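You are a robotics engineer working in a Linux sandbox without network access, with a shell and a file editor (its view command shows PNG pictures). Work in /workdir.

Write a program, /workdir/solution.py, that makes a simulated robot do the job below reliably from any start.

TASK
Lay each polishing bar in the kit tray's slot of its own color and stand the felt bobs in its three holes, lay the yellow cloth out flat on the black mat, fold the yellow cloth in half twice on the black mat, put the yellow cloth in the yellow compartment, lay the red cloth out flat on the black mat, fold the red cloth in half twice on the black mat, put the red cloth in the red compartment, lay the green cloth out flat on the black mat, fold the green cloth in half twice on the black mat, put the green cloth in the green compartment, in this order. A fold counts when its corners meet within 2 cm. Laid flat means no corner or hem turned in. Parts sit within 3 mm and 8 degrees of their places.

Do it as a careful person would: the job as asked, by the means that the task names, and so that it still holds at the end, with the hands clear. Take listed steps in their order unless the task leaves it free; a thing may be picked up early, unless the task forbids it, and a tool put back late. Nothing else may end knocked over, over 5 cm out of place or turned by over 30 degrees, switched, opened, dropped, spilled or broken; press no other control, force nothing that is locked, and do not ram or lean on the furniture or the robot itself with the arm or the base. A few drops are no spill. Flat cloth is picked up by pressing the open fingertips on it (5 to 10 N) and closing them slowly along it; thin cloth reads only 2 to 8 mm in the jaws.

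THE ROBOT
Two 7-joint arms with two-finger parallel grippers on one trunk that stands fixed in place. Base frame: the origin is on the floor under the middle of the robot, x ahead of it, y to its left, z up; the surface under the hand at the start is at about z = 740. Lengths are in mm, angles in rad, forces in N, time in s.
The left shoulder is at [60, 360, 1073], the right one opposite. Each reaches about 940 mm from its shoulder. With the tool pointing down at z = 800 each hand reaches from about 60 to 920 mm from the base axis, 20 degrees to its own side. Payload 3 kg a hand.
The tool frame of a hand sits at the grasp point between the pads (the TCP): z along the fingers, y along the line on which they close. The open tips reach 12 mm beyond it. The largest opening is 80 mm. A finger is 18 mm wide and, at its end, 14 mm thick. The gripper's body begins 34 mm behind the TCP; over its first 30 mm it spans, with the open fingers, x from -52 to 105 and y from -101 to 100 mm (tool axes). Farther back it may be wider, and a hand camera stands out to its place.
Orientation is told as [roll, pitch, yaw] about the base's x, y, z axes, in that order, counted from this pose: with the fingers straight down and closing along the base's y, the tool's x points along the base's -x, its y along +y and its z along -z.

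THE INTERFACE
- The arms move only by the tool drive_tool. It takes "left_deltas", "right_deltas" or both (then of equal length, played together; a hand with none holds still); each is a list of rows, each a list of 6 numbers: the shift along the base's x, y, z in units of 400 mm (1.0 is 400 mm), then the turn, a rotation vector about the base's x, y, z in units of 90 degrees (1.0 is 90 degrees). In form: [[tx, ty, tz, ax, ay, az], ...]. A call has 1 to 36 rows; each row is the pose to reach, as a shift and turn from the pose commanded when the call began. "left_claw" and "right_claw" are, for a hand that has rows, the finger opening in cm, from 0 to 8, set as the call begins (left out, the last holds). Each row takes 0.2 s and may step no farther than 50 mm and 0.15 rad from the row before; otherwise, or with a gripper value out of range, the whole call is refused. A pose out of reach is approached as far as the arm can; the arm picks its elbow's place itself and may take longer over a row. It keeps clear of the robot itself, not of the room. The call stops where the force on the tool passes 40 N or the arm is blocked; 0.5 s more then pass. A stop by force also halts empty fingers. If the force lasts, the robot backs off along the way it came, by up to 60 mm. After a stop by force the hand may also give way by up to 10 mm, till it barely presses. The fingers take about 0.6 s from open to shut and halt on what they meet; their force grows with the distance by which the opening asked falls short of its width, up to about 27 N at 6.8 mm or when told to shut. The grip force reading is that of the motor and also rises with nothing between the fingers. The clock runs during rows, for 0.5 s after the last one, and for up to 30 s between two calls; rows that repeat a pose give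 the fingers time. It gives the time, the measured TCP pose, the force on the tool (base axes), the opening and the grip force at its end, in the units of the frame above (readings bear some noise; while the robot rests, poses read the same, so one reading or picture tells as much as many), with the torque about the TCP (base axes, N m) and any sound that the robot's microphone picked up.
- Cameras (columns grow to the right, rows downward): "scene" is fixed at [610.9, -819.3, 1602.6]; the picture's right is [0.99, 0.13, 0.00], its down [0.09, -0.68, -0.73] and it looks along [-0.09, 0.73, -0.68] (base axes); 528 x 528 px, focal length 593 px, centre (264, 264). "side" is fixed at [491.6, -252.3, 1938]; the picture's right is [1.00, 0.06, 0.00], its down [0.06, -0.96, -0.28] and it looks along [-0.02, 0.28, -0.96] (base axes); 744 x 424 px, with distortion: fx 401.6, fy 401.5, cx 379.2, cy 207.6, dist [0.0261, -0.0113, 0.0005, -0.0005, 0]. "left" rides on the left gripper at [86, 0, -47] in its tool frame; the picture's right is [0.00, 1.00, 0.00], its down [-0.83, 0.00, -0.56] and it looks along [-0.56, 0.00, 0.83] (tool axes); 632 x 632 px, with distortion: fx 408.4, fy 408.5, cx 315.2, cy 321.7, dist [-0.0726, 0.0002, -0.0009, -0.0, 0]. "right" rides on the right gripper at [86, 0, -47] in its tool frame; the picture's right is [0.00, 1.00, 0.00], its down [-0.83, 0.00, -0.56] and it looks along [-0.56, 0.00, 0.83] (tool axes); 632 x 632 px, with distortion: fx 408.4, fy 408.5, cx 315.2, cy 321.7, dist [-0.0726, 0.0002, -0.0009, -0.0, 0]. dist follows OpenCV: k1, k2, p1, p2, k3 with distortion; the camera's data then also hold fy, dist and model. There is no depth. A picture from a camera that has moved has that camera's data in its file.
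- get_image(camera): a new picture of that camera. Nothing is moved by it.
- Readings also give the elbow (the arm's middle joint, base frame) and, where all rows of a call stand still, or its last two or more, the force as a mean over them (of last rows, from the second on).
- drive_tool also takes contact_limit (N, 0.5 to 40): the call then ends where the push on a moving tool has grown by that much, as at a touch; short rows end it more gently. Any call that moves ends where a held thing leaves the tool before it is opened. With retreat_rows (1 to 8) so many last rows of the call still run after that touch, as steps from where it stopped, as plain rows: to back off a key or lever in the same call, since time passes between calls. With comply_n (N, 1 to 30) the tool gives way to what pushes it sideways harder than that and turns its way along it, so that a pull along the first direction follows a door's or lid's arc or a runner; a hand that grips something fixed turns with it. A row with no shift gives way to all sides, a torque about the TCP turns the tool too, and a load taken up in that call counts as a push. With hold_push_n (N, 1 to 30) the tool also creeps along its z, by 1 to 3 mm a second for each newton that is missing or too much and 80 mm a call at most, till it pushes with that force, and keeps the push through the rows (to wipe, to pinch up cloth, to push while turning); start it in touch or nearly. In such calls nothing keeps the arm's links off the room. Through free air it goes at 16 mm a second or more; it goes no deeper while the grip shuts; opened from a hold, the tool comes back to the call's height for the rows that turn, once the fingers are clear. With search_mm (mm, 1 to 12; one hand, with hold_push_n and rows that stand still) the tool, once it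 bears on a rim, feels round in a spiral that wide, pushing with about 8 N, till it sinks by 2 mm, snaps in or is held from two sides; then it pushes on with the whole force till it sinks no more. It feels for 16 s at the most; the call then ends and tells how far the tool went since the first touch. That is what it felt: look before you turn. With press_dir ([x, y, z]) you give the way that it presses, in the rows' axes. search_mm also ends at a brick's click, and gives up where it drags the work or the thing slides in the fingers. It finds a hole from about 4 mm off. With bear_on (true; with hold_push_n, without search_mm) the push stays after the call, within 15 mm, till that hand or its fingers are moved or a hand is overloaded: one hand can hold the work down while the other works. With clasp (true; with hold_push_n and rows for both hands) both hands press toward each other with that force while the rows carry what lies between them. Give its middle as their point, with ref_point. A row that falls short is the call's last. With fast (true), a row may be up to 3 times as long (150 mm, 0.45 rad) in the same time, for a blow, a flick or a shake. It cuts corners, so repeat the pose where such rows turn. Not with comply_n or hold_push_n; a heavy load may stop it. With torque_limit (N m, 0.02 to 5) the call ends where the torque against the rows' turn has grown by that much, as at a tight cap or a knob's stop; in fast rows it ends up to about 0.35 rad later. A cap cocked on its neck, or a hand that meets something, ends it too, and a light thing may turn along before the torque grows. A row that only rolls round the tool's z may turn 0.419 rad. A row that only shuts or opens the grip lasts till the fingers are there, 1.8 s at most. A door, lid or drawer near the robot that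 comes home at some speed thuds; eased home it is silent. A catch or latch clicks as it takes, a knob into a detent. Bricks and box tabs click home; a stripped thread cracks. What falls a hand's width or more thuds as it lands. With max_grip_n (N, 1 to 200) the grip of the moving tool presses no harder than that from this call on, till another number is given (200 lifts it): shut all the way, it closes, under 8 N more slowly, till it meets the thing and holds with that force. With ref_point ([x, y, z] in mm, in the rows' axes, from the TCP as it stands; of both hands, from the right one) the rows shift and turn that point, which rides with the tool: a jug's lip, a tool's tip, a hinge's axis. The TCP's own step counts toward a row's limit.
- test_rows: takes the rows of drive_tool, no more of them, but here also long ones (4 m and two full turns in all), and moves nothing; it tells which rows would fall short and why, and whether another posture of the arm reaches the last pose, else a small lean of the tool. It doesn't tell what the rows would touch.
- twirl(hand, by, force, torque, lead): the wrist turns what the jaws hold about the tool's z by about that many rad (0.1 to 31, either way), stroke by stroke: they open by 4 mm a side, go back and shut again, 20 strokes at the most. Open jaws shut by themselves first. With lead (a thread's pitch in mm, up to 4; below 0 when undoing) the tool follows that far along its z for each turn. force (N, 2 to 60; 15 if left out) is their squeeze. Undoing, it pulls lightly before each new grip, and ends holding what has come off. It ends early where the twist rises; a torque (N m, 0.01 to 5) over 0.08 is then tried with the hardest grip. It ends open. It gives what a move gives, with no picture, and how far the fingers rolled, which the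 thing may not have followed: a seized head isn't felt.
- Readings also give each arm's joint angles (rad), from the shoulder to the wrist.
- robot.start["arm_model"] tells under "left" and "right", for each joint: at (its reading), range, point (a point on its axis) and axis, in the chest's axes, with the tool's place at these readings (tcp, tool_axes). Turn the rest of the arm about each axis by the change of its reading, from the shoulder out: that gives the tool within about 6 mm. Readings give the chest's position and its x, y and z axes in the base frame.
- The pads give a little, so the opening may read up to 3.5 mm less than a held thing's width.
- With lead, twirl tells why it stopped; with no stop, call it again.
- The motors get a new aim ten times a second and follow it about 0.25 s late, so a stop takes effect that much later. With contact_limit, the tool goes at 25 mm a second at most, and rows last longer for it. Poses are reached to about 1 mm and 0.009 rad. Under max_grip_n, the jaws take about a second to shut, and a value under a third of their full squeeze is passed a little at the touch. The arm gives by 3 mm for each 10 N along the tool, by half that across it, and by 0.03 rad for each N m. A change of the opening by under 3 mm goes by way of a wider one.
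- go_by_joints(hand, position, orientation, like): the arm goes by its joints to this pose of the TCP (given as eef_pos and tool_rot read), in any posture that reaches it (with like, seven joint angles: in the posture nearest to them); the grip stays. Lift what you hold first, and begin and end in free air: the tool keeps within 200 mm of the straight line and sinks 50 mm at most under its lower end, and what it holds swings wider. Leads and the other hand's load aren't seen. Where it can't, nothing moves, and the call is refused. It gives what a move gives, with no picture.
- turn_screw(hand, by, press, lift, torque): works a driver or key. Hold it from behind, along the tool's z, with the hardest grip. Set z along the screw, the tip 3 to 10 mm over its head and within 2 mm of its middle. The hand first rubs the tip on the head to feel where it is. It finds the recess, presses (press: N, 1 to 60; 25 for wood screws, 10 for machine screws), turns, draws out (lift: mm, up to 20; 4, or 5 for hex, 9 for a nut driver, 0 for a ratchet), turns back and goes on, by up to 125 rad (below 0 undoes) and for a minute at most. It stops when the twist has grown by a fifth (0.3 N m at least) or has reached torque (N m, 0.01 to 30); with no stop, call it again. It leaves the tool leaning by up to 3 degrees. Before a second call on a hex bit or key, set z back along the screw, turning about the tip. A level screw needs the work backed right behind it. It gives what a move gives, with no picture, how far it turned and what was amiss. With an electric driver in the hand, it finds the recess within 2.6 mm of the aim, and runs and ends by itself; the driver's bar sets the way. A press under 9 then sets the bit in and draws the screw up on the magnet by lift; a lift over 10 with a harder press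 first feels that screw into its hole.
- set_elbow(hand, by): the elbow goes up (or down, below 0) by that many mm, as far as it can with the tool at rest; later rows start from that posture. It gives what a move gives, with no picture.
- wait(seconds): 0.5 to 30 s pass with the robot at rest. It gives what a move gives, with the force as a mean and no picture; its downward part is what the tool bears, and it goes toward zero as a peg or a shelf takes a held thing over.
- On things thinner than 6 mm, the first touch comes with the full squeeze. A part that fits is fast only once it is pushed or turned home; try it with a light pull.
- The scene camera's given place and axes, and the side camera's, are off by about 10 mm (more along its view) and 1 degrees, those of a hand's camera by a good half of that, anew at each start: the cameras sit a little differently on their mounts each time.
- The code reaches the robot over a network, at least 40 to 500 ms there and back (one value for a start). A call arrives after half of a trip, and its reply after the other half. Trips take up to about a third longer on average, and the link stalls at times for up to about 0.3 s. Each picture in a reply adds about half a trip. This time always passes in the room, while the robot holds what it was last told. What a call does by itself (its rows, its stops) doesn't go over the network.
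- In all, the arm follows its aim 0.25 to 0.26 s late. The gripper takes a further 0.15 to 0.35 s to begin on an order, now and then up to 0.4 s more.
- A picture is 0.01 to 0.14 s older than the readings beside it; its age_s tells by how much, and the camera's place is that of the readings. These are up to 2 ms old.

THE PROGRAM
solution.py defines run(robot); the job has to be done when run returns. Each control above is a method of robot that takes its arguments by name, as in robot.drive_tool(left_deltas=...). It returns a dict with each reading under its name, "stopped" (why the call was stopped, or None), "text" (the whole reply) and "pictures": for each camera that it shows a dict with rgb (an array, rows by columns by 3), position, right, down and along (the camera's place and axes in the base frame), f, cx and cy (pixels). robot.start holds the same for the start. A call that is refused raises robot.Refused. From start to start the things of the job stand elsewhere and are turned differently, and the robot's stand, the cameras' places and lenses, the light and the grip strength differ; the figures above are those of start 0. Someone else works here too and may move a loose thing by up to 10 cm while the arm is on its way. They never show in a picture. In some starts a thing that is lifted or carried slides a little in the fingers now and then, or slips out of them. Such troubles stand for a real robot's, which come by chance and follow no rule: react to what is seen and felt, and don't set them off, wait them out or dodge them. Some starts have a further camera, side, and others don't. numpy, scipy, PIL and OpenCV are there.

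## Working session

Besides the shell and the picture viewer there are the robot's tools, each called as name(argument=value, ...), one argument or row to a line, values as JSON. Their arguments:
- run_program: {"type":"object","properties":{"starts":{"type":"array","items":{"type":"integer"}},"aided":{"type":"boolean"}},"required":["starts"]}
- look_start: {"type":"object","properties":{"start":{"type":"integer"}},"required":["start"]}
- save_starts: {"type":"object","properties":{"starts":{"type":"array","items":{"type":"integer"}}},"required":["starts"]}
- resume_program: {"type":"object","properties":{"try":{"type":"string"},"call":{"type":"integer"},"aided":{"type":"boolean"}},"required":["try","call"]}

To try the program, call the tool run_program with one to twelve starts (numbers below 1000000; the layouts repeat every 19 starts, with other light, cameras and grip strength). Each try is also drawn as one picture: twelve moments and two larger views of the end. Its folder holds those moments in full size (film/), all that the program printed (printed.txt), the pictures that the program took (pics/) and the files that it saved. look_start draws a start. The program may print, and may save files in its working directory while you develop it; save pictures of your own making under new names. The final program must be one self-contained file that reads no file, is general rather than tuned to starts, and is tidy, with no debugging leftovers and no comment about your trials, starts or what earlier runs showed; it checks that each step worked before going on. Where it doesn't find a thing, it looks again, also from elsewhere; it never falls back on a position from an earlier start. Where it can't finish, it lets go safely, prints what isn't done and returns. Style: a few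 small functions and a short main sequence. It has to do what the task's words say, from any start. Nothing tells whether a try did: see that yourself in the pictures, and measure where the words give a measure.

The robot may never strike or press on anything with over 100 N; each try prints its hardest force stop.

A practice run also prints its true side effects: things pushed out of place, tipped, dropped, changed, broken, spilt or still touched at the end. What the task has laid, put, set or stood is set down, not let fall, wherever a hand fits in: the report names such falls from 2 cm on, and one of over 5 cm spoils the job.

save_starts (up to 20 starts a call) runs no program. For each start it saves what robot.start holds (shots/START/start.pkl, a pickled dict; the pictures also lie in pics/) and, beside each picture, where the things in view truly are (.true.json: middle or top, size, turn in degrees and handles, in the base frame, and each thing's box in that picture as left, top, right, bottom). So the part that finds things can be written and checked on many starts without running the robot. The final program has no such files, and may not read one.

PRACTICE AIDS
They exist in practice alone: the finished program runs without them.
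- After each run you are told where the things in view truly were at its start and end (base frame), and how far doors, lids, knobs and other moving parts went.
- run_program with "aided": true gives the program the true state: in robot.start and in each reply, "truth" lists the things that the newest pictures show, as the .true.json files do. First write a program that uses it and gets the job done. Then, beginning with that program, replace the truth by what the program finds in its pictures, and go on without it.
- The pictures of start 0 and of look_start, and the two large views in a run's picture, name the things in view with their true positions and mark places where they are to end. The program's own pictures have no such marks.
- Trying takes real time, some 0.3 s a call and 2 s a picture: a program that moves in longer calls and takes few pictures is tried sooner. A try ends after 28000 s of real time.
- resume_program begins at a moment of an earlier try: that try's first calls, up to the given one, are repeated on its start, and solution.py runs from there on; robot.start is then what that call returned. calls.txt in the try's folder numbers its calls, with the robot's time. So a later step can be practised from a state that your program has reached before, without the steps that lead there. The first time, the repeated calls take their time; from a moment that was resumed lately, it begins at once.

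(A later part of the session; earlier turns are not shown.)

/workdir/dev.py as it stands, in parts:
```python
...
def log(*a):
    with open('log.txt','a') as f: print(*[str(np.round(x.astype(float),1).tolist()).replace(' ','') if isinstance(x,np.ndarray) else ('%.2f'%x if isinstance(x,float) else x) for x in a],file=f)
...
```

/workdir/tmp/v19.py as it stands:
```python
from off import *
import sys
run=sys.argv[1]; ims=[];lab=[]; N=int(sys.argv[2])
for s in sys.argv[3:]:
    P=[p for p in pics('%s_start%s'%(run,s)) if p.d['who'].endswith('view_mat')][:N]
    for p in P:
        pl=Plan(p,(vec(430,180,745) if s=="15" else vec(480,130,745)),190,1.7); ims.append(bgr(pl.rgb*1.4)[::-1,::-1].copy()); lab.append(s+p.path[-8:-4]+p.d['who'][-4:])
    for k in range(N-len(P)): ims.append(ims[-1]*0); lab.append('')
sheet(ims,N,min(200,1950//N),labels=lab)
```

View /workdir/tmp/m.png

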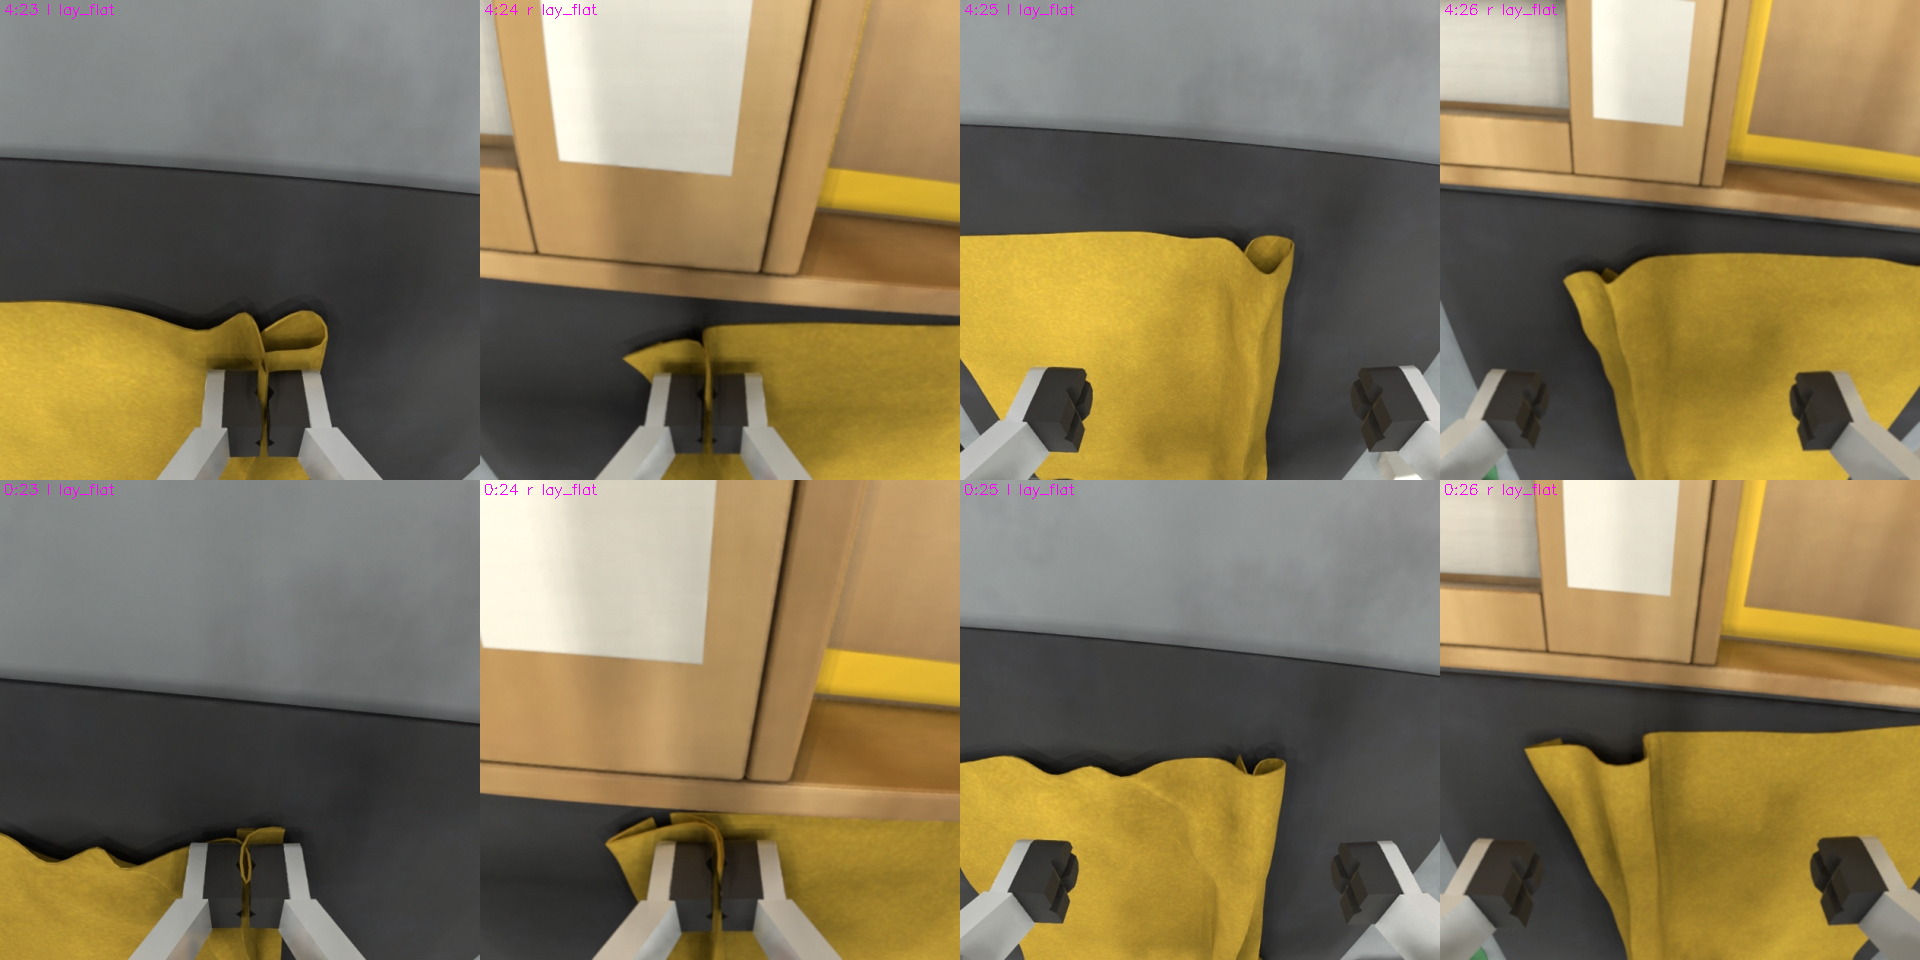

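```bash
cd /workdir && grep -h -i "force\b\|40 N\|blocked" runs/018_start*/log.txt | cut -c1-260 | head -60; echo; grep -h "UNTWIST\|^test\|REFUSED" runs/018_start*/log.txt | cut -c1-200 | head -30
```

```text
t133 open_up/pinch n1 l[485.0,161.7,757.0] F[1,0,1] w37.7 g0 T[4,-3] stopped in row 1 (left hand): the force on the tool passed its limit at 40 N (the readings are from 
t142 open_up/lay/pull_taut n15 l[637.7,231.9,1015.9] F[0,-4,-1] w2.0 g7 stopped in row 7 (left hand): the force on the tool changed by as much as was asked; the commanded p
t182 lay_flat/lay/pull_taut n13 l[303.3,225.5,979.8] F[0,-2,0] w2.4 g7 stopped in row 12 (left hand): the force on the tool changed by as much as was asked; the commanded 
t198 lay_flat/draw_out/touch n8 l[525.8,236.1,759.2] F[0,-1,0] w4.0 g0 r[545.6,12.4,758.0] F[-1,-2,5] w4.1 g0 stopped in row 4 (right hand): the force on the tool passed its limit at 40 N (the readings are from
t201 lay_flat/draw_out/slide n10 l[565.0,242.1,755.9] F[0,1,0] w4.3 g0 T[-1,0] r[588.2,14.7,758.4] F[-1,0,3] w4.1 g0 T[-6,-5] stopped in row 10 (left hand): the force on the tool passed its limit at 40 N (the readings are from
t203 lay_flat/draw_out/slide n1 l[567.4,242.2,755.8] F[0,0,1] w3.9 g0 T[1,-2] r[589.8,15.3,758.3] F[0,0,3] w4.0 g0 T[-6,-4] stopped in row 1 (left hand): the force on the tool passed its limit at 40 N (the readings are from 
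t250 lay_flat/lay/pull_taut n13 l[303.0,211.3,976.6] F[0,-2,1] w2.0 g6 stopped in row 7 (left hand): the force on the tool changed by as much as was asked; the commanded p
t270 lay_flat/draw_out/slide n8 l[551.9,231.9,755.7] F[0,2,1] w3.8 g0 T[-3,-2] r[572.5,21.4,757.3] F[0,-1,0] w4.1 g0 T[-3,-3] stopped in row 6 (left hand): the force on the tool passed its limit at 40 N (the readings are from 
t178 open_up/lay/pull_taut n15 l[637.3,230.1,1015.7] F[-1,-3,0] w10.0 g30 stopped in row 6 (left hand): the force on the tool changed by as much as was asked; the commanded p
t219 lay_flat/lay/pull_taut n12 l[305.1,219.4,976.6] F[-1,-3,0] w2.3 g4 stopped in row 10 (left hand): the force on the tool changed by as much as was asked; the commanded 
t257 draw_out/slide n17 l[590.7,227.1,756.0] F[-1,0,0] w3.0 g0 T[-1,2] r[593.9,17.1,757.6] F[0,0,2] w3.2 g0 T[-1,-1] stopped in row 15 (left hand): the force on the tool passed its limit at 40 N (the readings are from
t287 lay_flat/lay/pull_taut n13 l[302.8,221.9,984.4] F[1,-2,0] w2.2 g13 stopped in row 11 (left hand): the force on the tool changed by as much as was asked; the commanded 
t305 lay_flat/draw_out/slide n9 l[535.0,236.2,756.2] F[1,0,0] w4.3 g0 T[1,3] r[558.7,14.7,755.8] F[1,0,1] w4.6 g0 T[-6,0] stopped in row 3 (right hand): the force on the tool passed its limit at 40 N (the readings are from
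t307 lay_flat/draw_out/slide n8 l[545.4,236.9,755.9] F[0,0,0] w4.1 g0 T[1,3] r[567.7,16.0,755.8] F[0,0,1] w4.9 g0 T[4,-3] stopped in row 4 (left hand): the force on the tool passed its limit at 40 N (the readings are from 
t309 lay_flat/draw_out/slide n6 l[548.8,236.6,755.9] F[0,0,0] w4.1 g1 T[1,3] r[570.6,16.9,755.9] F[-1,0,0] w4.9 g0 T[-4,-1] stopped in row 2 (left hand): the force on the tool passed its limit at 40 N (the readings are from 
t312 lay_flat/draw_out/slide n6 l[553.2,237.3,756.1] F[1,0,0] w4.2 g0 T[2,2] r[575.1,17.2,756.0] F[0,0,-1] w4.9 g0 T[-5,-2] stopped in row 3 (left hand): the force on the tool passed its limit at 40 N (the readings are from 
t314 lay_flat/draw_out/slide n5 l[562.7,238.4,755.8] F[2,-1,0] w4.4 g0 T[-2,-3] r[584.4,18.3,755.8] F[1,-1,1] w4.8 g0 T[2,2] stopped in row 4 (left hand): the force on the tool passed its limit at 40 N (the readings are from 
t179 open_up/pinch/touch/press n3 l[473.3,177.6,756.9] F[-2,1,7] w48.0 g0 T[11,0] stopped in row 3 (left hand): the force on the tool passed its limit at 40 N (the readings are from 
t192 open_up/lay/pull_taut n16 l[636.9,234.3,1015.0] F[0,-2,-1] w2.0 g23 stopped in row 8 (left hand): the force on the tool changed by as much as was asked; the commanded p
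t238 lay_flat/lay/pull_taut n12 l[303.7,222.8,985.0] F[0,-2,0] w2.3 g2 stopped in row 9 (left hand): the force on the tool changed by as much as was asked; the commanded p
t312 lay_flat n1 l[489.8,230.5,761.4] F[0,1,0] w79.5 g1 T[2,4] r[512.1,11.3,755.7] F[0,0,0] w24.3 g0 T[-4,5] stopped in row 1 (right hand): the force on the tool passed its limit at 40 N (the readings are from
t321 lay_flat/draw_out/slide n10 l[533.9,234.7,755.7] F[0,-1,0] w3.5 g0 T[-5,3] r[555.2,16.5,755.9] F[0,0,0] w4.2 g0 T[-2,2] stopped in row 4 (left hand): the force on the tool passed its limit at 40 N (the readings are from 
t324 lay_flat/draw_out/slide n8 l[546.4,236.3,755.8] F[0,0,0] w3.5 g0 T[-1,-1] r[568.3,16.5,755.8] F[0,0,0] w4.1 g0 T[-1,2] stopped in row 5 (right hand): the force on the tool passed its limit at 40 N (the readings are from
t327 lay_flat/draw_out/slide n5 l[562.1,238.7,755.7] F[0,0,2] w3.2 g0 T[-3,-2] r[583.0,18.2,755.7] F[0,0,-1] w4.2 g0 T[-2,2] stopped in row 5 (left hand): the force on the tool passed its limit at 40 N (the readings are from 
t329 lay_flat/draw_out/slide n2 l[564.2,238.8,756.0] F[-1,0,0] w3.2 g0 T[2,2] r[587.8,18.1,756.2] F[0,1,0] w4.2 g0 T[-4,2] stopped in row 2 (right hand): the force on the tool passed its limit at 40 N (the readings are from
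t227 take_diagonal/catch/lowest_tip n16 r[454.5,-145.4,791.3] F[0,-1,2] w79.7 g0 stopped in row 9 (right hand): the force on the tool passed its limit at 40 N (the readings are from
TROUBLE stopped in row 9 (right hand): the force on the tool passed its limit at 40 N (the readings are from after the stop); the commanded pose is now the measured one
t196 open_up/lay/pull_taut n16 l[686.9,285.7,1015.7] F[0,-3,1] w11.1 g20 stopped in row 9 (left hand): the force on the tool changed by as much as was asked; the commanded p
t242 lay_flat/lay/pull_taut n12 l[355.4,263.5,983.9] F[0,-1,0] w2.0 g21 stopped in row 10 (left hand): the force on the tool changed by as much as was asked; the commanded 
t357 lay_flat/draw_out/slide n10 l[584.5,285.9,755.7] F[-1,0,1] w4.1 g0 T[2,2] r[607.1,67.0,755.9] F[0,0,0] w4.2 g0 T[0,1] stopped in row 4 (left hand): the force on the tool passed its limit at 40 N (the readings are from 
t360 lay_flat/draw_out/slide n8 l[591.9,286.6,756.0] F[1,0,1] w4.1 g0 T[3,-2] r[615.7,67.3,756.0] F[0,0,0] w3.8 g0 T[-6,-4] stopped in row 3 (left hand): the force on the tool passed its limit at 40 N (the readings are from 
t362 lay_flat/draw_out/slide n6 l[595.5,286.7,755.9] F[0,0,0] w4.2 g0 T[2,-2] r[616.1,67.7,755.7] F[0,0,0] w4.2 g0 T[1,0] stopped in row 3 (left hand): the force on the tool passed its limit at 40 N (the readings are from 
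t365 lay_flat/draw_out/slide n6 l[602.1,287.4,755.8] F[0,1,1] w4.3 g0 T[-2,3] r[623.4,68.5,755.8] F[0,0,0] w4.1 g0 T[2,1] stopped in row 4 (right hand): the force on the tool passed its limit at 40 N (the readings are from
t367 lay_flat/draw_out/slide n4 l[610.8,288.7,755.8] F[0,0,0] w4.3 g0 T[1,1] r[633.2,68.5,755.8] F[0,1,0] w4.1 g0 T[0,-3] stopped in row 4 (left hand): the force on the tool passed its limit at 40 N (the readings are from 
t249 lay_flat/lay/pull_taut n12 l[303.8,221.8,984.3] F[0,-3,1] w1.9 g15 stopped in row 12 (left hand): the force on the tool changed by as much as was asked; the commanded 
t266 lay_flat/draw_out/slide n9 l[534.1,235.3,755.7] F[1,-1,0] w3.2 g0 T[0,-1] r[558.3,17.9,755.9] F[0,1,0] w3.8 g0 T[-2,0] stopped in row 2 (right hand): the force on the tool passed its limit at 40 N (the readings are from
t269 lay_flat/draw_out/slide n9 l[536.5,235.4,755.9] F[0,0,0] w3.2 g0 T[-1,3] r[560.3,18.8,755.9] F[-1,-2,1] w3.3 g0 T[-2,1] stopped in row 3 (right hand): the force on the tool passed its limit at 40 N (the readings are from
t271 lay_flat/draw_out/slide n8 l[543.4,236.3,755.8] F[1,0,0] w3.4 g0 T[1,-6] r[566.4,20.0,755.8] F[0,0,1] w3.7 g0 T[-1,0] stopped in row 3 (right hand): the force on the tool passed its limit at 40 N (the readings are from
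t273 lay_flat/draw_out/slide n7 l[546.4,236.0,755.9] F[0,0,0] w3.4 g0 T[1,4] r[570.0,19.9,755.8] F[0,0,1] w4.0 g0 T[0,2] stopped in row 3 (left hand): the force on the tool passed its limit at 40 N (the readings are from 
t276 lay_flat/draw_out/slide n6 l[555.2,236.9,756.3] F[-1,0,0] w3.4 g0 T[3,-2] r[578.9,20.0,756.0] F[0,0,0] w3.7 g0 T[-3,-2] stopped in row 4 (right hand): the force on the tool passed its limit at 40 N (the readings are from
t165 open_up/pinch n1 l[494.6,191.6,756.9] F[0,2,1] w37.9 g0 T[-3,0] stopped in row 1 (left hand): the force on the tool passed its limit at 40 N (the readings are from 
t185 open_up/lay/pull_taut n15 l[638.4,242.2,1017.0] F[0,-2,0] w2.1 g44 stopped in row 12 (left hand): the force on the tool changed by as much as was asked; the commanded 
t226 lay_flat/lay/pull_taut n13 l[304.6,222.2,982.1] F[1,-2,0] w2.2 g13 stopped in row 10 (left hand): the force on the tool changed by as much as was asked; the commanded 
t297 lay_flat/lay/pull_taut n12 l[304.3,214.0,975.8] F[-1,-2,-1] w1.9 g10 stopped in row 10 (left hand): the force on the tool changed by as much as was asked; the commanded 
t318 lay_flat/draw_out/slide n8 l[548.1,230.2,756.1] F[0,0,0] w4.2 g0 T[0,-3] r[568.2,22.6,755.9] F[0,-1,1] w4.8 g0 T[-2,-1] stopped in row 6 (left hand): the force on the tool passed its limit at 40 N (the readings are from 
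t320 lay_flat/draw_out/slide n4 l[565.6,231.2,755.8] F[0,0,1] w4.0 g0 T[1,2] r[584.2,25.1,755.6] F[0,0,1] w4.8 g0 T[0,-4] stopped in row 4 (right hand): the force on the tool passed its limit at 40 N (the readings are from
t144 open_up/lay/pull_taut n16 l[639.2,241.4,1016.6] F[0,-2,-1] w11.7 g19 stopped in row 12 (left hand): the force on the tool changed by as much as was asked; the commanded 
t185 lay_flat/lay/pull_taut n13 l[303.7,215.3,976.5] F[1,-2,0] w2.5 g21 stopped in row 10 (left hand): the force on the tool changed by as much as was asked; the commanded 
t251 lay_flat/lay/pull_taut n13 l[304.8,216.3,984.4] F[0,-2,0] w2.3 g4 stopped in row 10 (left hand): the force on the tool changed by as much as was asked; the commanded 
t269 lay_flat/draw_out/slide n9 l[543.9,232.2,757.6] F[0,0,1] w5.1 g0 T[4,3] r[566.8,21.5,755.6] F[0,1,1] w4.7 g0 T[1,2] stopped in row 4 (right hand): the force on the tool passed its limit at 40 N (the readings are from
t272 lay_flat/draw_out/slide n7 l[566.1,235.3,755.8] F[0,0,0] w4.8 g0 T[1,-4] r[588.7,22.9,755.7] F[0,0,0] w4.7 g0 T[0,-2] stopped in row 7 (left hand): the force on the tool passed its limit at 40 N (the readings are from 
t274 lay_flat/draw_out/slide n2 l[571.8,235.6,755.9] F[0,0,1] w5.0 g1 T[3,-2] r[593.1,23.6,755.6] F[-1,-2,2] w4.7 g0 T[0,3] stopped in row 2 (right hand): the force on the tool passed its limit at 40 N (the readings are from
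t252 lay_flat/lay/pull_taut n13 l[303.6,225.7,980.3] F[1,-3,0] w2.1 g8 stopped in row 13 (left hand): the force on the tool changed by as much as was asked; the commanded 
t271 lay_flat/draw_out/slide n9 l[538.2,240.4,755.9] F[0,0,1] w3.4 g0 T[3,2] r[560.8,13.1,757.5] F[0,0,1] w3.6 g0 T[-1,-1] stopped in row 4 (left hand): the force on the tool passed its limit at 40 N (the readings are from 
t140 open_up/lay/pull_taut n16 l[637.1,244.7,1013.8] F[0,-2,0] w1.9 g11 stopped in row 13 (left hand): the force on the tool changed by as much as was asked; the commanded 
t230 lay_flat/lay/pull_taut n13 l[304.0,218.6,984.5] F[0,-1,-1] w10.8 g21 stopped in row 10 (left hand): the force on the tool changed by as much as was asked; the commanded 
t254 lay_flat/draw_out/slide n9 l[571.5,239.1,755.9] F[0,-1,1] w4.1 g0 T[-3,0] r[593.6,20.6,756.0] F[1,0,1] w3.0 g0 T[0,-1] stopped in row 9 (left hand): the force on the tool passed its limit at 40 N (the readings are from 
t302 lay_flat/pinch n1 l[524.9,213.5,757.0] F[-4,2,9] w2.2 g6 T[5,-5] r[523.6,21.0,757.2] F[0,0,2] w0.0 g0 T[0,0] stopped in row 1 (left hand): the force on the tool passed its limit at 40 N (the readings are from 
t340 lay_flat/lay/pull_taut n13 l[305.4,211.9,980.9] F[1,-2,0] w2.2 g7 stopped in row 11 (left hand): the force on the tool changed by as much as was asked; the commanded 
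t154 open_up/lay/pull_taut n15 l[638.1,241.2,1016.5] F[-1,-3,1] w2.2 g14 stopped in row 11 (left hand): the force on the tool changed by as much as was asked; the commanded 

test ['stopped', 'text', 'every row is in reach', 'truth', 'pictures'] every row is in reach
test ['stopped', 'text', 'every row is in reach', 'truth', 'pictures'] every row is in reach
UNTWIST right [1.0,-1.0,-1.0,2.5,-0.8,1.4,-1.1]
UNTWISTED [-0.1,-0.5,-0.1,2.6,-0.0,1.0,-1.7] 197.00
test ['stopped', 'text', 'every row is in reach', 'truth', 'pictures'] every row is in reach
UNTWIST right [2.2,0.7,-2.5,2.6,0.4,1.1,-2.1]
UNTWISTED [-0.1,-0.5,-0.1,2.6,-0.0,1.0,-1.7] 214.50
test ['stopped', 'text', 'every row is in reach', 'truth', 'pictures'] every row is in reach
test ['stopped', 'text', 'left hand would fall short', 'right hand would fall short', 'truth'] left hand would fall short: row 1, 2, 3, 4, 5, 6, 7, 8, 9, 10 (row 1: joint 6, 7 at its end (1 is at the 
UNTWIST left [-0.8,0.5,1.3,2.6,2.1,-0.6,-3.6]
UNTWISTED [-0.1,-0.5,-0.0,2.6,-0.0,1.0,-1.7] 202.70
UNTWIST right [1.3,-1.4,-1.0,2.5,-1.1,1.8,-0.9]
UNTWISTED [-0.1,-0.5,-0.1,2.6,-0.0,1.0,-1.7] 211.20
test ['stopped', 'text', 'left hand would fall short', 'truth', 'pictures'] left hand would fall short: row 4, 5, 6 (row 4: joint 4 at its end (1 is at the shoulder); short by 5.0 mm and 0.0 rad; anot
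test ['stopped', 'text', 'left hand would fall short', 'truth', 'pictures'] left hand would fall short: row 1, 2, 3 (row 1: joint 4 at its end (1 is at the shoulder); short by 8.0 mm and 0.0 rad; anot
UNTWIST left [-1.2,-0.9,0.9,2.6,0.7,1.3,-2.3]
UNTWISTED [-0.1,-0.5,-0.0,2.6,-0.0,1.0,-1.7] 237.80
test ['stopped', 'text', 'every row is in reach', 'truth', 'pictures'] every row is in reach
test ['stopped', 'text', 'right hand would fall short', 'truth', 'pictures'] right hand would fall short: row 9, 10 (row 9: the arm is stretched; short by 4.0 mm and 0.0 rad; no clear posture reaches 
test ['stopped', 'text', 'right hand would fall short', 'truth', 'pictures'] right hand would fall short: row 8, 9 (row 8: the arm is stretched; short by 3.0 mm and 0.0 rad; no clear posture reaches t
UNTWIST right [0.7,-0.8,-0.8,2.6,-0.6,1.2,-1.3]
UNTWISTED [-0.1,-0.5,-0.0,2.6,-0.0,1.0,-1.7] 216.70
test ['stopped', 'text', 'every row is in reach', 'truth', 'pictures'] every row is in reach
test ['stopped', 'text', 'every row is in reach', 'truth', 'pictures'] every row is in reach
test ['stopped', 'text', 'every row is in reach', 'truth', 'pictures'] every row is in reach
UNTWIST right [1.0,-1.0,-1.0,2.5,-0.8,1.4,-1.1]
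UNTWISTED [-0.1,-0.5,-0.1,2.6,-0.0,1.0,-1.7] 163.10
test ['stopped', 'text', 'every row is in reach', 'truth', 'pictures'] every row is in reach
UNTWIST right [0.7,-0.7,-0.8,2.6,-0.5,1.2,-1.3]
UNTWISTED [-0.1,-0.5,-0.1,2.6,-0.0,1.0,-1.7] 161.30
```

```bash
cd /workdir && sed -n 83,150p runs/018_start4/log.txt | cut -c1-230; ./py tmp/v19.py 018 2 0 1 2 3 4 5 6 7 8 9 10 15; ls runs | grep 018
```

```text
CLOTH area 0.506 [369.1,159.6,745.3] 243.04 227.49 -0.76
t129 open_up/pinch/touch n1 l[480.5,180.3,1055.4] F[0,0,1] w47.9 g0 
t131 open_up/pinch/touch n8 l[482.6,171.5,766.3] F[-1,0,0] w47.9 g0 
t132 open_up/pinch/touch n3 l[484.4,170.1,759.3] F[0,0,1] w47.9 g0 
t133 open_up/pinch/touch n3 l[484.8,170.0,757.2] F[0,0,4] w47.9 g0 
t134 open_up/pinch/touch/press n3 l[484.9,169.9,757.0] F[-1,0,8] w47.8 g0 T[18,4] 
t136 open_up/pinch n1 l[484.3,170.3,757.3] F[-2,1,9] w12.2 g20 T[6,11] 
PINCH 48.00 [('l', 12.2)]
t141 open_up/lay/hang n20 l[638.1,225.0,1015.2] F[1,0,0] w11.7 g19 r[637.1,15.9,1017.2] F[0,1,0] w1.8 g21 
t144 open_up/lay/pull_taut n16 l[639.2,241.4,1016.6] F[0,-2,-1] w11.7 g19 stopped in row 12 (left hand): the force on the tool changed by as much as was asked; the commanded 
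TAUT 209.10 224.12 True
t149 open_up/lay n22 l[405.1,231.8,766.2] F[0,-3,1] w11.8 g20 r[405.1,9.5,768.2] F[0,2,0] w1.8 g22 
t150 open_up/let_go n1 l[405.0,231.6,766.3] F[0,0,0] w39.7 g0 r[405.1,9.1,767.9] F[0,0,0] w39.8 g0 
t152 open_up/let_go n5 l[403.2,231.8,856.5] F[1,0,0] w39.7 g0 r[405.1,7.8,856.9] F[0,0,0] w39.8 g0 
t154 view_mat/take_over/park n7 l[431.8,431.3,1060.1] F[0,-1,0] w39.7 g0 
t156 view_mat/travel n7 r[476.6,84.8,1057.4] F[0,0,0] w79.8 g0 
  pic 22 right view_mat
CLOTH area 0.862 [487.1,142.9,745.3] 243.86 216.06 -1.45
QUAD 237.63 211.21 238.14 214.27 diag 317.17 321.08 stray 10.59
t160 park n12 r[434.1,-431.2,1057.6] F[0,-1,-1] w79.8 g0 
UNTWIST right [1.0,-1.0,-1.0,2.5,-0.8,1.4,-1.1]
UNTWISTED [-0.1,-0.5,-0.1,2.6,-0.0,1.0,-1.7] 163.10
LAYFLAT 0 34 14
t166 lay_flat/pinch/touch/travel n13 r[546.5,45.4,825.8] F[0,0,0] w47.7 g0 
t168 lay_flat/pinch/touch/travel n7 l[520.7,251.7,826.5] F[1,0,0] w48.1 g0 
t169 lay_flat/pinch/touch n3 l[519.9,249.7,765.8] F[-2,0,1] w48.1 g0 r[545.2,47.3,767.6] F[0,0,0] w47.7 g0 
t170 lay_flat/pinch/touch n3 l[520.2,249.0,759.2] F[0,0,0] w48.1 g0 r[545.4,47.1,759.4] F[0,0,1] w47.7 g0 
t172 lay_flat/pinch/touch n3 l[518.9,248.9,757.5] F[0,0,0] w47.7 g0 r[546.2,47.3,757.0] F[-1,-2,3] w47.7 g0 
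t173 lay_flat/pinch/touch/press n3 l[519.3,248.9,757.1] F[-2,1,8] w48.0 g0 T[17,-7] r[546.2,47.3,756.9] F[-2,-2,7] w47.7 g0 T[-5,-4] 
t178 lay_flat/pinch n1 l[520.2,248.9,757.0] F[1,-1,6] w2.5 g21 T[1,1] r[545.7,47.9,757.1] F[-2,-1,7] w3.0 g4 T[2,5] 
PINCH 48.00 [('l', 2.5), ('r', 3.0)]
t183 lay_flat/lay/hang n18 l[305.5,201.2,976.2] F[0,0,1] w2.5 g21 r[325.4,3.9,974.6] F[0,-1,0] w2.0 g2 
t185 lay_flat/lay/pull_taut n13 l[303.7,215.3,976.5] F[1,-2,0] w2.5 g21 stopped in row 10 (left hand): the force on the tool changed by as much as was asked; the commanded 
TAUT 198.30 211.42 True
t190 lay_flat/lay n21 l[498.2,221.4,766.4] F[3,-5,12] w2.5 g21 r[516.5,18.6,763.6] F[1,0,7] w2.9 g4 
  pic 23 left lay_flat
  pic 24 right lay_flat
t191 lay_flat/press n3 l[496.1,224.0,768.4] F[0,-1,7] w2.5 g20 T[-13,-3] r[516.7,18.6,763.9] F[1,-1,4] w2.8 g3 T[2,-1] 
t193 lay_flat n1 l[494.8,225.3,765.5] F[0,-1,1] w79.9 g0 T[0,-1] r[515.3,18.0,760.7] F[0,1,1] w79.9 g0 T[-1,1] 
t194 lay_flat/lift n3 l[494.6,223.6,812.0] F[0,0,0] w79.9 g0 r[516.1,17.7,805.0] F[0,0,0] w79.9 g0 
  pic 25 left lay_flat
  pic 26 right lay_flat
t196 lay_flat/draw_out/touch n1 r[516.1,17.8,804.9] F[0,0,0] w3.4 g0 
t198 lay_flat/draw_out/touch n1 l[494.5,223.6,811.8] F[0,0,-1] w4.1 g0 
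t199 lay_flat/draw_out/touch n3 l[530.8,228.8,765.3] F[1,0,0] w4.1 g0 r[552.9,21.0,766.9] F[1,0,1] w3.4 g0 
t200 lay_flat/draw_out/touch n3 l[529.6,227.1,760.4] F[-1,0,0] w4.1 g0 r[550.4,21.4,760.2] F[0,0,1] w3.4 g0 
t201 lay_flat/draw_out/touch n3 l[531.1,227.3,757.7] F[-2,0,6] w4.4 g1 r[551.8,21.3,758.1] F[-1,1,4] w3.5 g0 
t202 lay_flat/draw_out/touch/press n3 l[531.0,227.3,757.8] F[-2,0,6] w4.6 g1 T[7,-3] r[551.6,21.3,758.0] F[-1,0,5] w3.5 g0 T[-8,-4] 
t205 lay_flat/draw_out/slide n8 l[566.1,234.3,756.3] F[1,0,0] w4.0 g0 T[-2,-2] r[587.9,22.9,755.9] F[-2,0,0] w3.4 g0 T[-1,0] 
t206 lay_flat/draw_out/lift n2 l[566.0,235.6,797.7] F[0,0,1] w4.0 g0 r[588.0,24.3,793.9] F[-1,1,0] w3.4 g0 
t208 view_mat/take_over/park n9 l[430.5,428.2,1058.6] F[-1,0,0] w4.0 g0 
t210 view_mat/travel n8 r[481.2,80.0,1056.5] F[1,0,0] w80.1 g0 
  pic 27 right view_mat
CLOTH area 0.745 [468.3,117.3,745.3] 251.17 187.42 -1.45
QUAD 242.38 181.63 240.92 178.99 diag 304.04 298.94 stray 6.72
LAYFLAT 1 34 14
t213 draw_out/touch/travel n6 r[542.8,17.8,825.8] F[1,-1,-1] w4.0 g0 
t215 draw_out/touch/travel n8 l[520.6,233.2,826.7] F[0,0,0] w4.0 g0 
t216 draw_out/touch n3 l[520.6,231.2,767.4] F[0,2,0] w4.0 g0 r[543.8,19.8,765.1] F[0,-1,1] w4.0 g0 
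t217 draw_out/touch n3 l[522.8,232.0,759.8] F[0,0,1] w4.0 g0 r[542.6,19.2,761.1] F[0,0,0] w4.0 g0 
t219 draw_out/touch n4 l[522.2,231.9,757.7] F[0,0,4] w4.1 g0 r[543.7,19.8,758.0] F[-1,-1,2] w3.7 g0 
t220 draw_out/touch/press n3 l[522.2,231.9,757.7] F[1,-1,4] w4.1 g0 T[-2,-6] r[543.8,19.8,757.8] F[-1,-1,5] w3.6 g0 T[0,-3] 
t224 draw_out/slide n16 l[600.9,240.2,757.1] F[-1,-1,3] w4.7 g1 T[9,-4] r[617.9,26.6,755.7] F[-2,-1,3] w3.6 g0 T[0,-7] 
t224 draw_out/lift n2 l[600.4,240.4,794.4] F[0,0,-1] w3.9 g0 r[618.6,25.5,794.9] F[0,0,0] w4.0 g0 
t227 view_mat/take_over/park n10 l[429.4,428.3,1061.6] F[1,0,-1] w3.9 g0 
t229 view_mat/travel n9 r[482.8,82.5,1055.6] F[-1,0,0] w79.6 g0 
  pic 28 right view_mat
CLOTH area 0.702 [504.9,134.3,745.3] 248.38 179.92 1.51
018_start0
018_start10
018_start11
018_start15
018_start17
018_start2
018_start3
018_start4
018_start5
018_start6
018_start8
018_start9
```

```bash
cd /workdir && cat > tmp/chat.py <<'E'
import re,glob,numpy as np,collections
S=collections.defaultdict(lambda:[0,0])
for f in glob.glob('runs/01[2-8]_start*/log.txt'):
    for l in open(f):
        m=re.match(r't\d+ (\S+) n(\d+) (.*)',l)
        if not m or ' T[' not in l: continue
        kind=m.group(1).split('/')[-1]
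        if kind not in('pinch','press','slide'): continue
        for h,p in re.findall(r'\b([lr])\[([-\d.,]+)\] F',l):
            p=[float(x) for x in p.split(',')]
            r=np.hypot(p[0]-60,p[1]-(360 if h=='l' else -360))
            k=(kind,h,int(r//50*50)); S[k][0]+=1; S[k][1]+=('40 N' in l and ('(left' if h=='l' else '(right') in l)
for k in sorted(S): print(k,S[k])
E
./py tmp/chat.py; ls runs/018_start4 | head -50 | tr '\n' ' '; cat runs/018_start4/printed.txt | head; cat runs/018_start4/*.txt | grep -i hardest | head
```

```text
('pinch', 'l', 250) [2, 0]
('pinch', 'l', 300) [19, 1]
('pinch', 'l', 350) [6, 0]
('pinch', 'l', 400) [7, 1]
('pinch', 'l', 450) [52, 3]
('pinch', 'l', 500) [17, 0]
('pinch', 'l', 550) [20, 0]
('pinch', 'r', 500) [10, 0]
('pinch', 'r', 550) [24, 0]
('pinch', 'r', 600) [36, 0]
('pinch', 'r', 650) [7, 0]
('pinch', 'r', 700) [1, 0]
('press', 'l', 250) [2, 0]
('press', 'l', 300) [19, 0]
('press', 'l', 350) [6, 0]
('press', 'l', 400) [22, 0]
('press', 'l', 450) [100, 1]
('press', 'l', 500) [64, 0]
('press', 'l', 550) [36, 0]
('press', 'l', 600) [1, 0]
('press', 'r', 500) [12, 0]
('press', 'r', 550) [81, 0]
('press', 'r', 600) [105, 0]
('press', 'r', 650) [25, 0]
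('press', 'r', 700) [4, 0]
('slide', 'l', 450) [18, 4]
('slide', 'l', 500) [76, 20]
('slide', 'l', 550) [7, 1]
('slide', 'r', 550) [16, 4]
('slide', 'r', 600) [61, 13]
('slide', 'r', 650) [27, 2]
('slide', 'r', 700) [7, 1]
calls.txt film film.png log.txt pics printed.txt s001.pkl s002.pkl s003.pkl s004.pkl s005.pkl s006.pkl s007.pkl s008.pkl s009.pkl s010.pkl s011.pkl s012.pkl s013.pkl s014.pkl s015.pkl s016.pkl s017.pkl s018.pkl s019.pkl s020.pkl s021.pkl s022.pkl s023.pkl s024.pkl s025.pkl s026.pkl s027.pkl s028.pkl s029.pkl s030.pkl s031.pkl s032.pkl s033.pkl solution.py 
```

View /workdir/start0/pics/000_side.png

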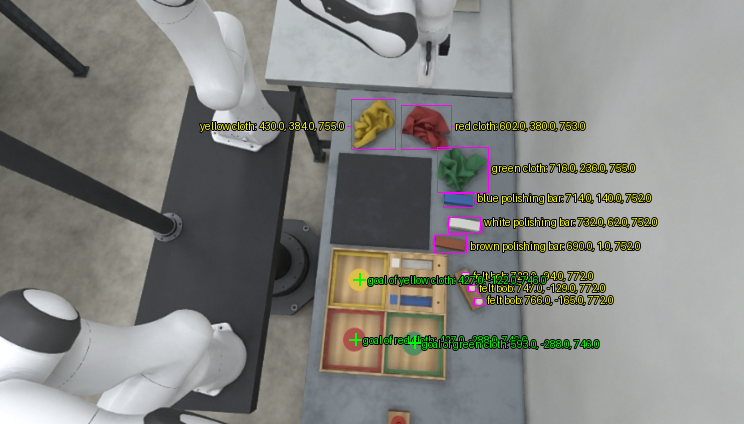

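```bash
cd /workdir && grep -h "^mat" runs/018_start*/log.txt runs/010_start*/log.txt; grep -h "^LEN" runs/01[68]_start*/log.txt | awk '{printf "%d ",$2}'; echo; cat tmp/mock.py; cat tmp/mock_shapes.py
```

```text
mat [479.8,129.5,742.2] -0.16
mat [479.9,130.0,742.7] -0.07
mat [479.9,130.2,742.1] -0.06
mat [429.8,180.2,742.5] -0.00
mat [530.2,180.1,742.4] -0.02
mat [479.9,130.1,742.3] 0.01
mat [479.9,130.0,743.0] -0.07
mat [480.0,130.2,742.5] -0.01
mat [480.2,129.9,742.2] -0.12
mat [479.9,130.5,742.3] 0.06
mat [480.0,129.9,742.1] -0.05
mat [480.0,129.9,742.2] -0.11
mat [479.7,130.1,742.2] 0.03
mat [480.1,129.9,742.3] -0.07
mat [480.1,130.0,742.1] 0.02
mat [479.7,130.2,742.1] -0.02
mat [479.9,130.4,742.1] 0.01
mat [480.2,130.0,741.7] -0.01
mat [480.2,130.2,742.4] -0.05
mat [480.5,129.9,741.8] -0.15
mat [430.3,180.0,742.5] 0.01
mat [480.2,130.2,742.5] -0.02
mat [529.9,179.7,742.4] -0.15
mat [479.8,129.9,742.4] -0.08
314 265 266 248 269 275 299 292 288 303 277 282 255 288 257 261 277 280 191 282 267 299 271 296 269 267 275 271 289 278 284 248 276 276 285 241 271 273 282 270 270 268 270 242 275 278 280 230 190 197 199 269 275 293 272 291 266 291 301 274 299 280 
import pickle,sys,os
src=open('/workdir/solution.py').read(); os.makedirs('/tmp/mock',exist_ok=True); os.chdir('/tmp/mock'); open('log.txt','w')
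exec(compile(src,'solution.py','exec'))
import glob
class Mock:
    class Refused(Exception): pass
    def __init__(s):
        s.start=pickle.load(open(sorted(glob.glob('/workdir/shots/0/start.pkl'))[0],'rb')); s.st={k:v for k,v in s.start.items() if k!='pictures'}; s.st['text']=''; s.st['stopped']=None; s.w=2.0
    def drive_tool(s,**kw):
        st=dict(s.st)
        for h in HANDS:
            if h+'_deltas' in kw:
                R=np.array(kw[h+'_deltas'])*np.repeat([400,PI/2],3); assert 1<=len(R)<=36; P=np.vstack([np.zeros(6),R])
                assert np.linalg.norm(np.diff(P[:,:3],axis=0),axis=1).max()<=50, 'long'
                r=Rotation.from_rotvec(P[:,3:]); assert (r[1:]*r[:-1].inv()).magnitude().max()<=.15,'turn'
                st[h+'_eef_pos']=(vec(*st[h+'_eef_pos'])+R[-1,:3]).tolist()
                ax=spin(R[-1,3:])@tool(*st[h+'_tool_rot'][::-1]); st[h+'_tool_rot']=Rotation.from_matrix(ax@np.diag([-1.,1,-1])).as_euler('xyz').tolist()
                if h+'_claw' in kw: assert 0<=kw[h+'_claw']<=8; st[h+'_width']=max(round(kw[h+'_claw']*10,1),s.w); n=len(R)
                n=len(R)
        st['t']+=n*.2+.8; st['text']=' '.join('%s%s'%(h[0],np.round(st[h+'_tool_rot'],2).tolist()) for h in HANDS if h+'_deltas' in kw).replace(', ',','); s.st=st; return st
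    def go_by_joints(s,hand,position,orientation,like): s.st=dict(s.st); s.st[hand+'_joint angles']=like; return s.st
    def test_rows(s,**k): return {'text':'fine'}
    def __getattr__(s,k): return lambda **kw:1/0
    def wait(s,seconds): return s.st
    def get_image(s,camera): return {'pictures':s.start['pictures']}
def rect(mid,yaw,L,W,near,reach,cell):
    class P: pass
    pl=Plan.__new__(Plan); pl.corner=near-vec(reach,reach,0); pl.cell=cell; st=np.arange(0,2*reach,cell)
    pl.points=pl.corner+np.stack(np.meshgrid(st,st,[0.],indexing='ij'),-1)[:,:,0]; q=(pl.points-mid)@spin(UP*yaw)
    pl.rgb=np.zeros(pl.points.shape,np.float32)+100; pl.seen=np.ones(q.shape[:2],bool)
    return Cloth(pl,(np.abs(q[...,0])<L/2)&(np.abs(q[...,1])<W/2))
MAT0=vec(480,130,742.4); SH=[(.1,243,243)]
calibrate=lambda rig:(MAT0.copy(),0.)
def find_cloth(p,c,near,reach=300,cell=1.): return rect(MAT0,*SH[0],near,reach,cell)
def find_insert(p,near): return Insert({c:vec(530,-122+52*i,771) for c,i in zip(BAR_COLOURS,(1,0,-1))})
def lowest_tip(rig,h,c): return rig.tcp(h)-vec(0,0,310)
def wrapf(name,shape):
    f=globals()[name]
    def g(*a,**k):
        r=f(*a,**k); SH[0]=shape; return r
    globals()[name]=g
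exec(open('/workdir/tmp/mock_shapes.py').read())
run(Mock())
wrapf('fold1',(-PI/4,243,126)); wrapf('fold2',(0,123,126))
which=lambda r:3
```

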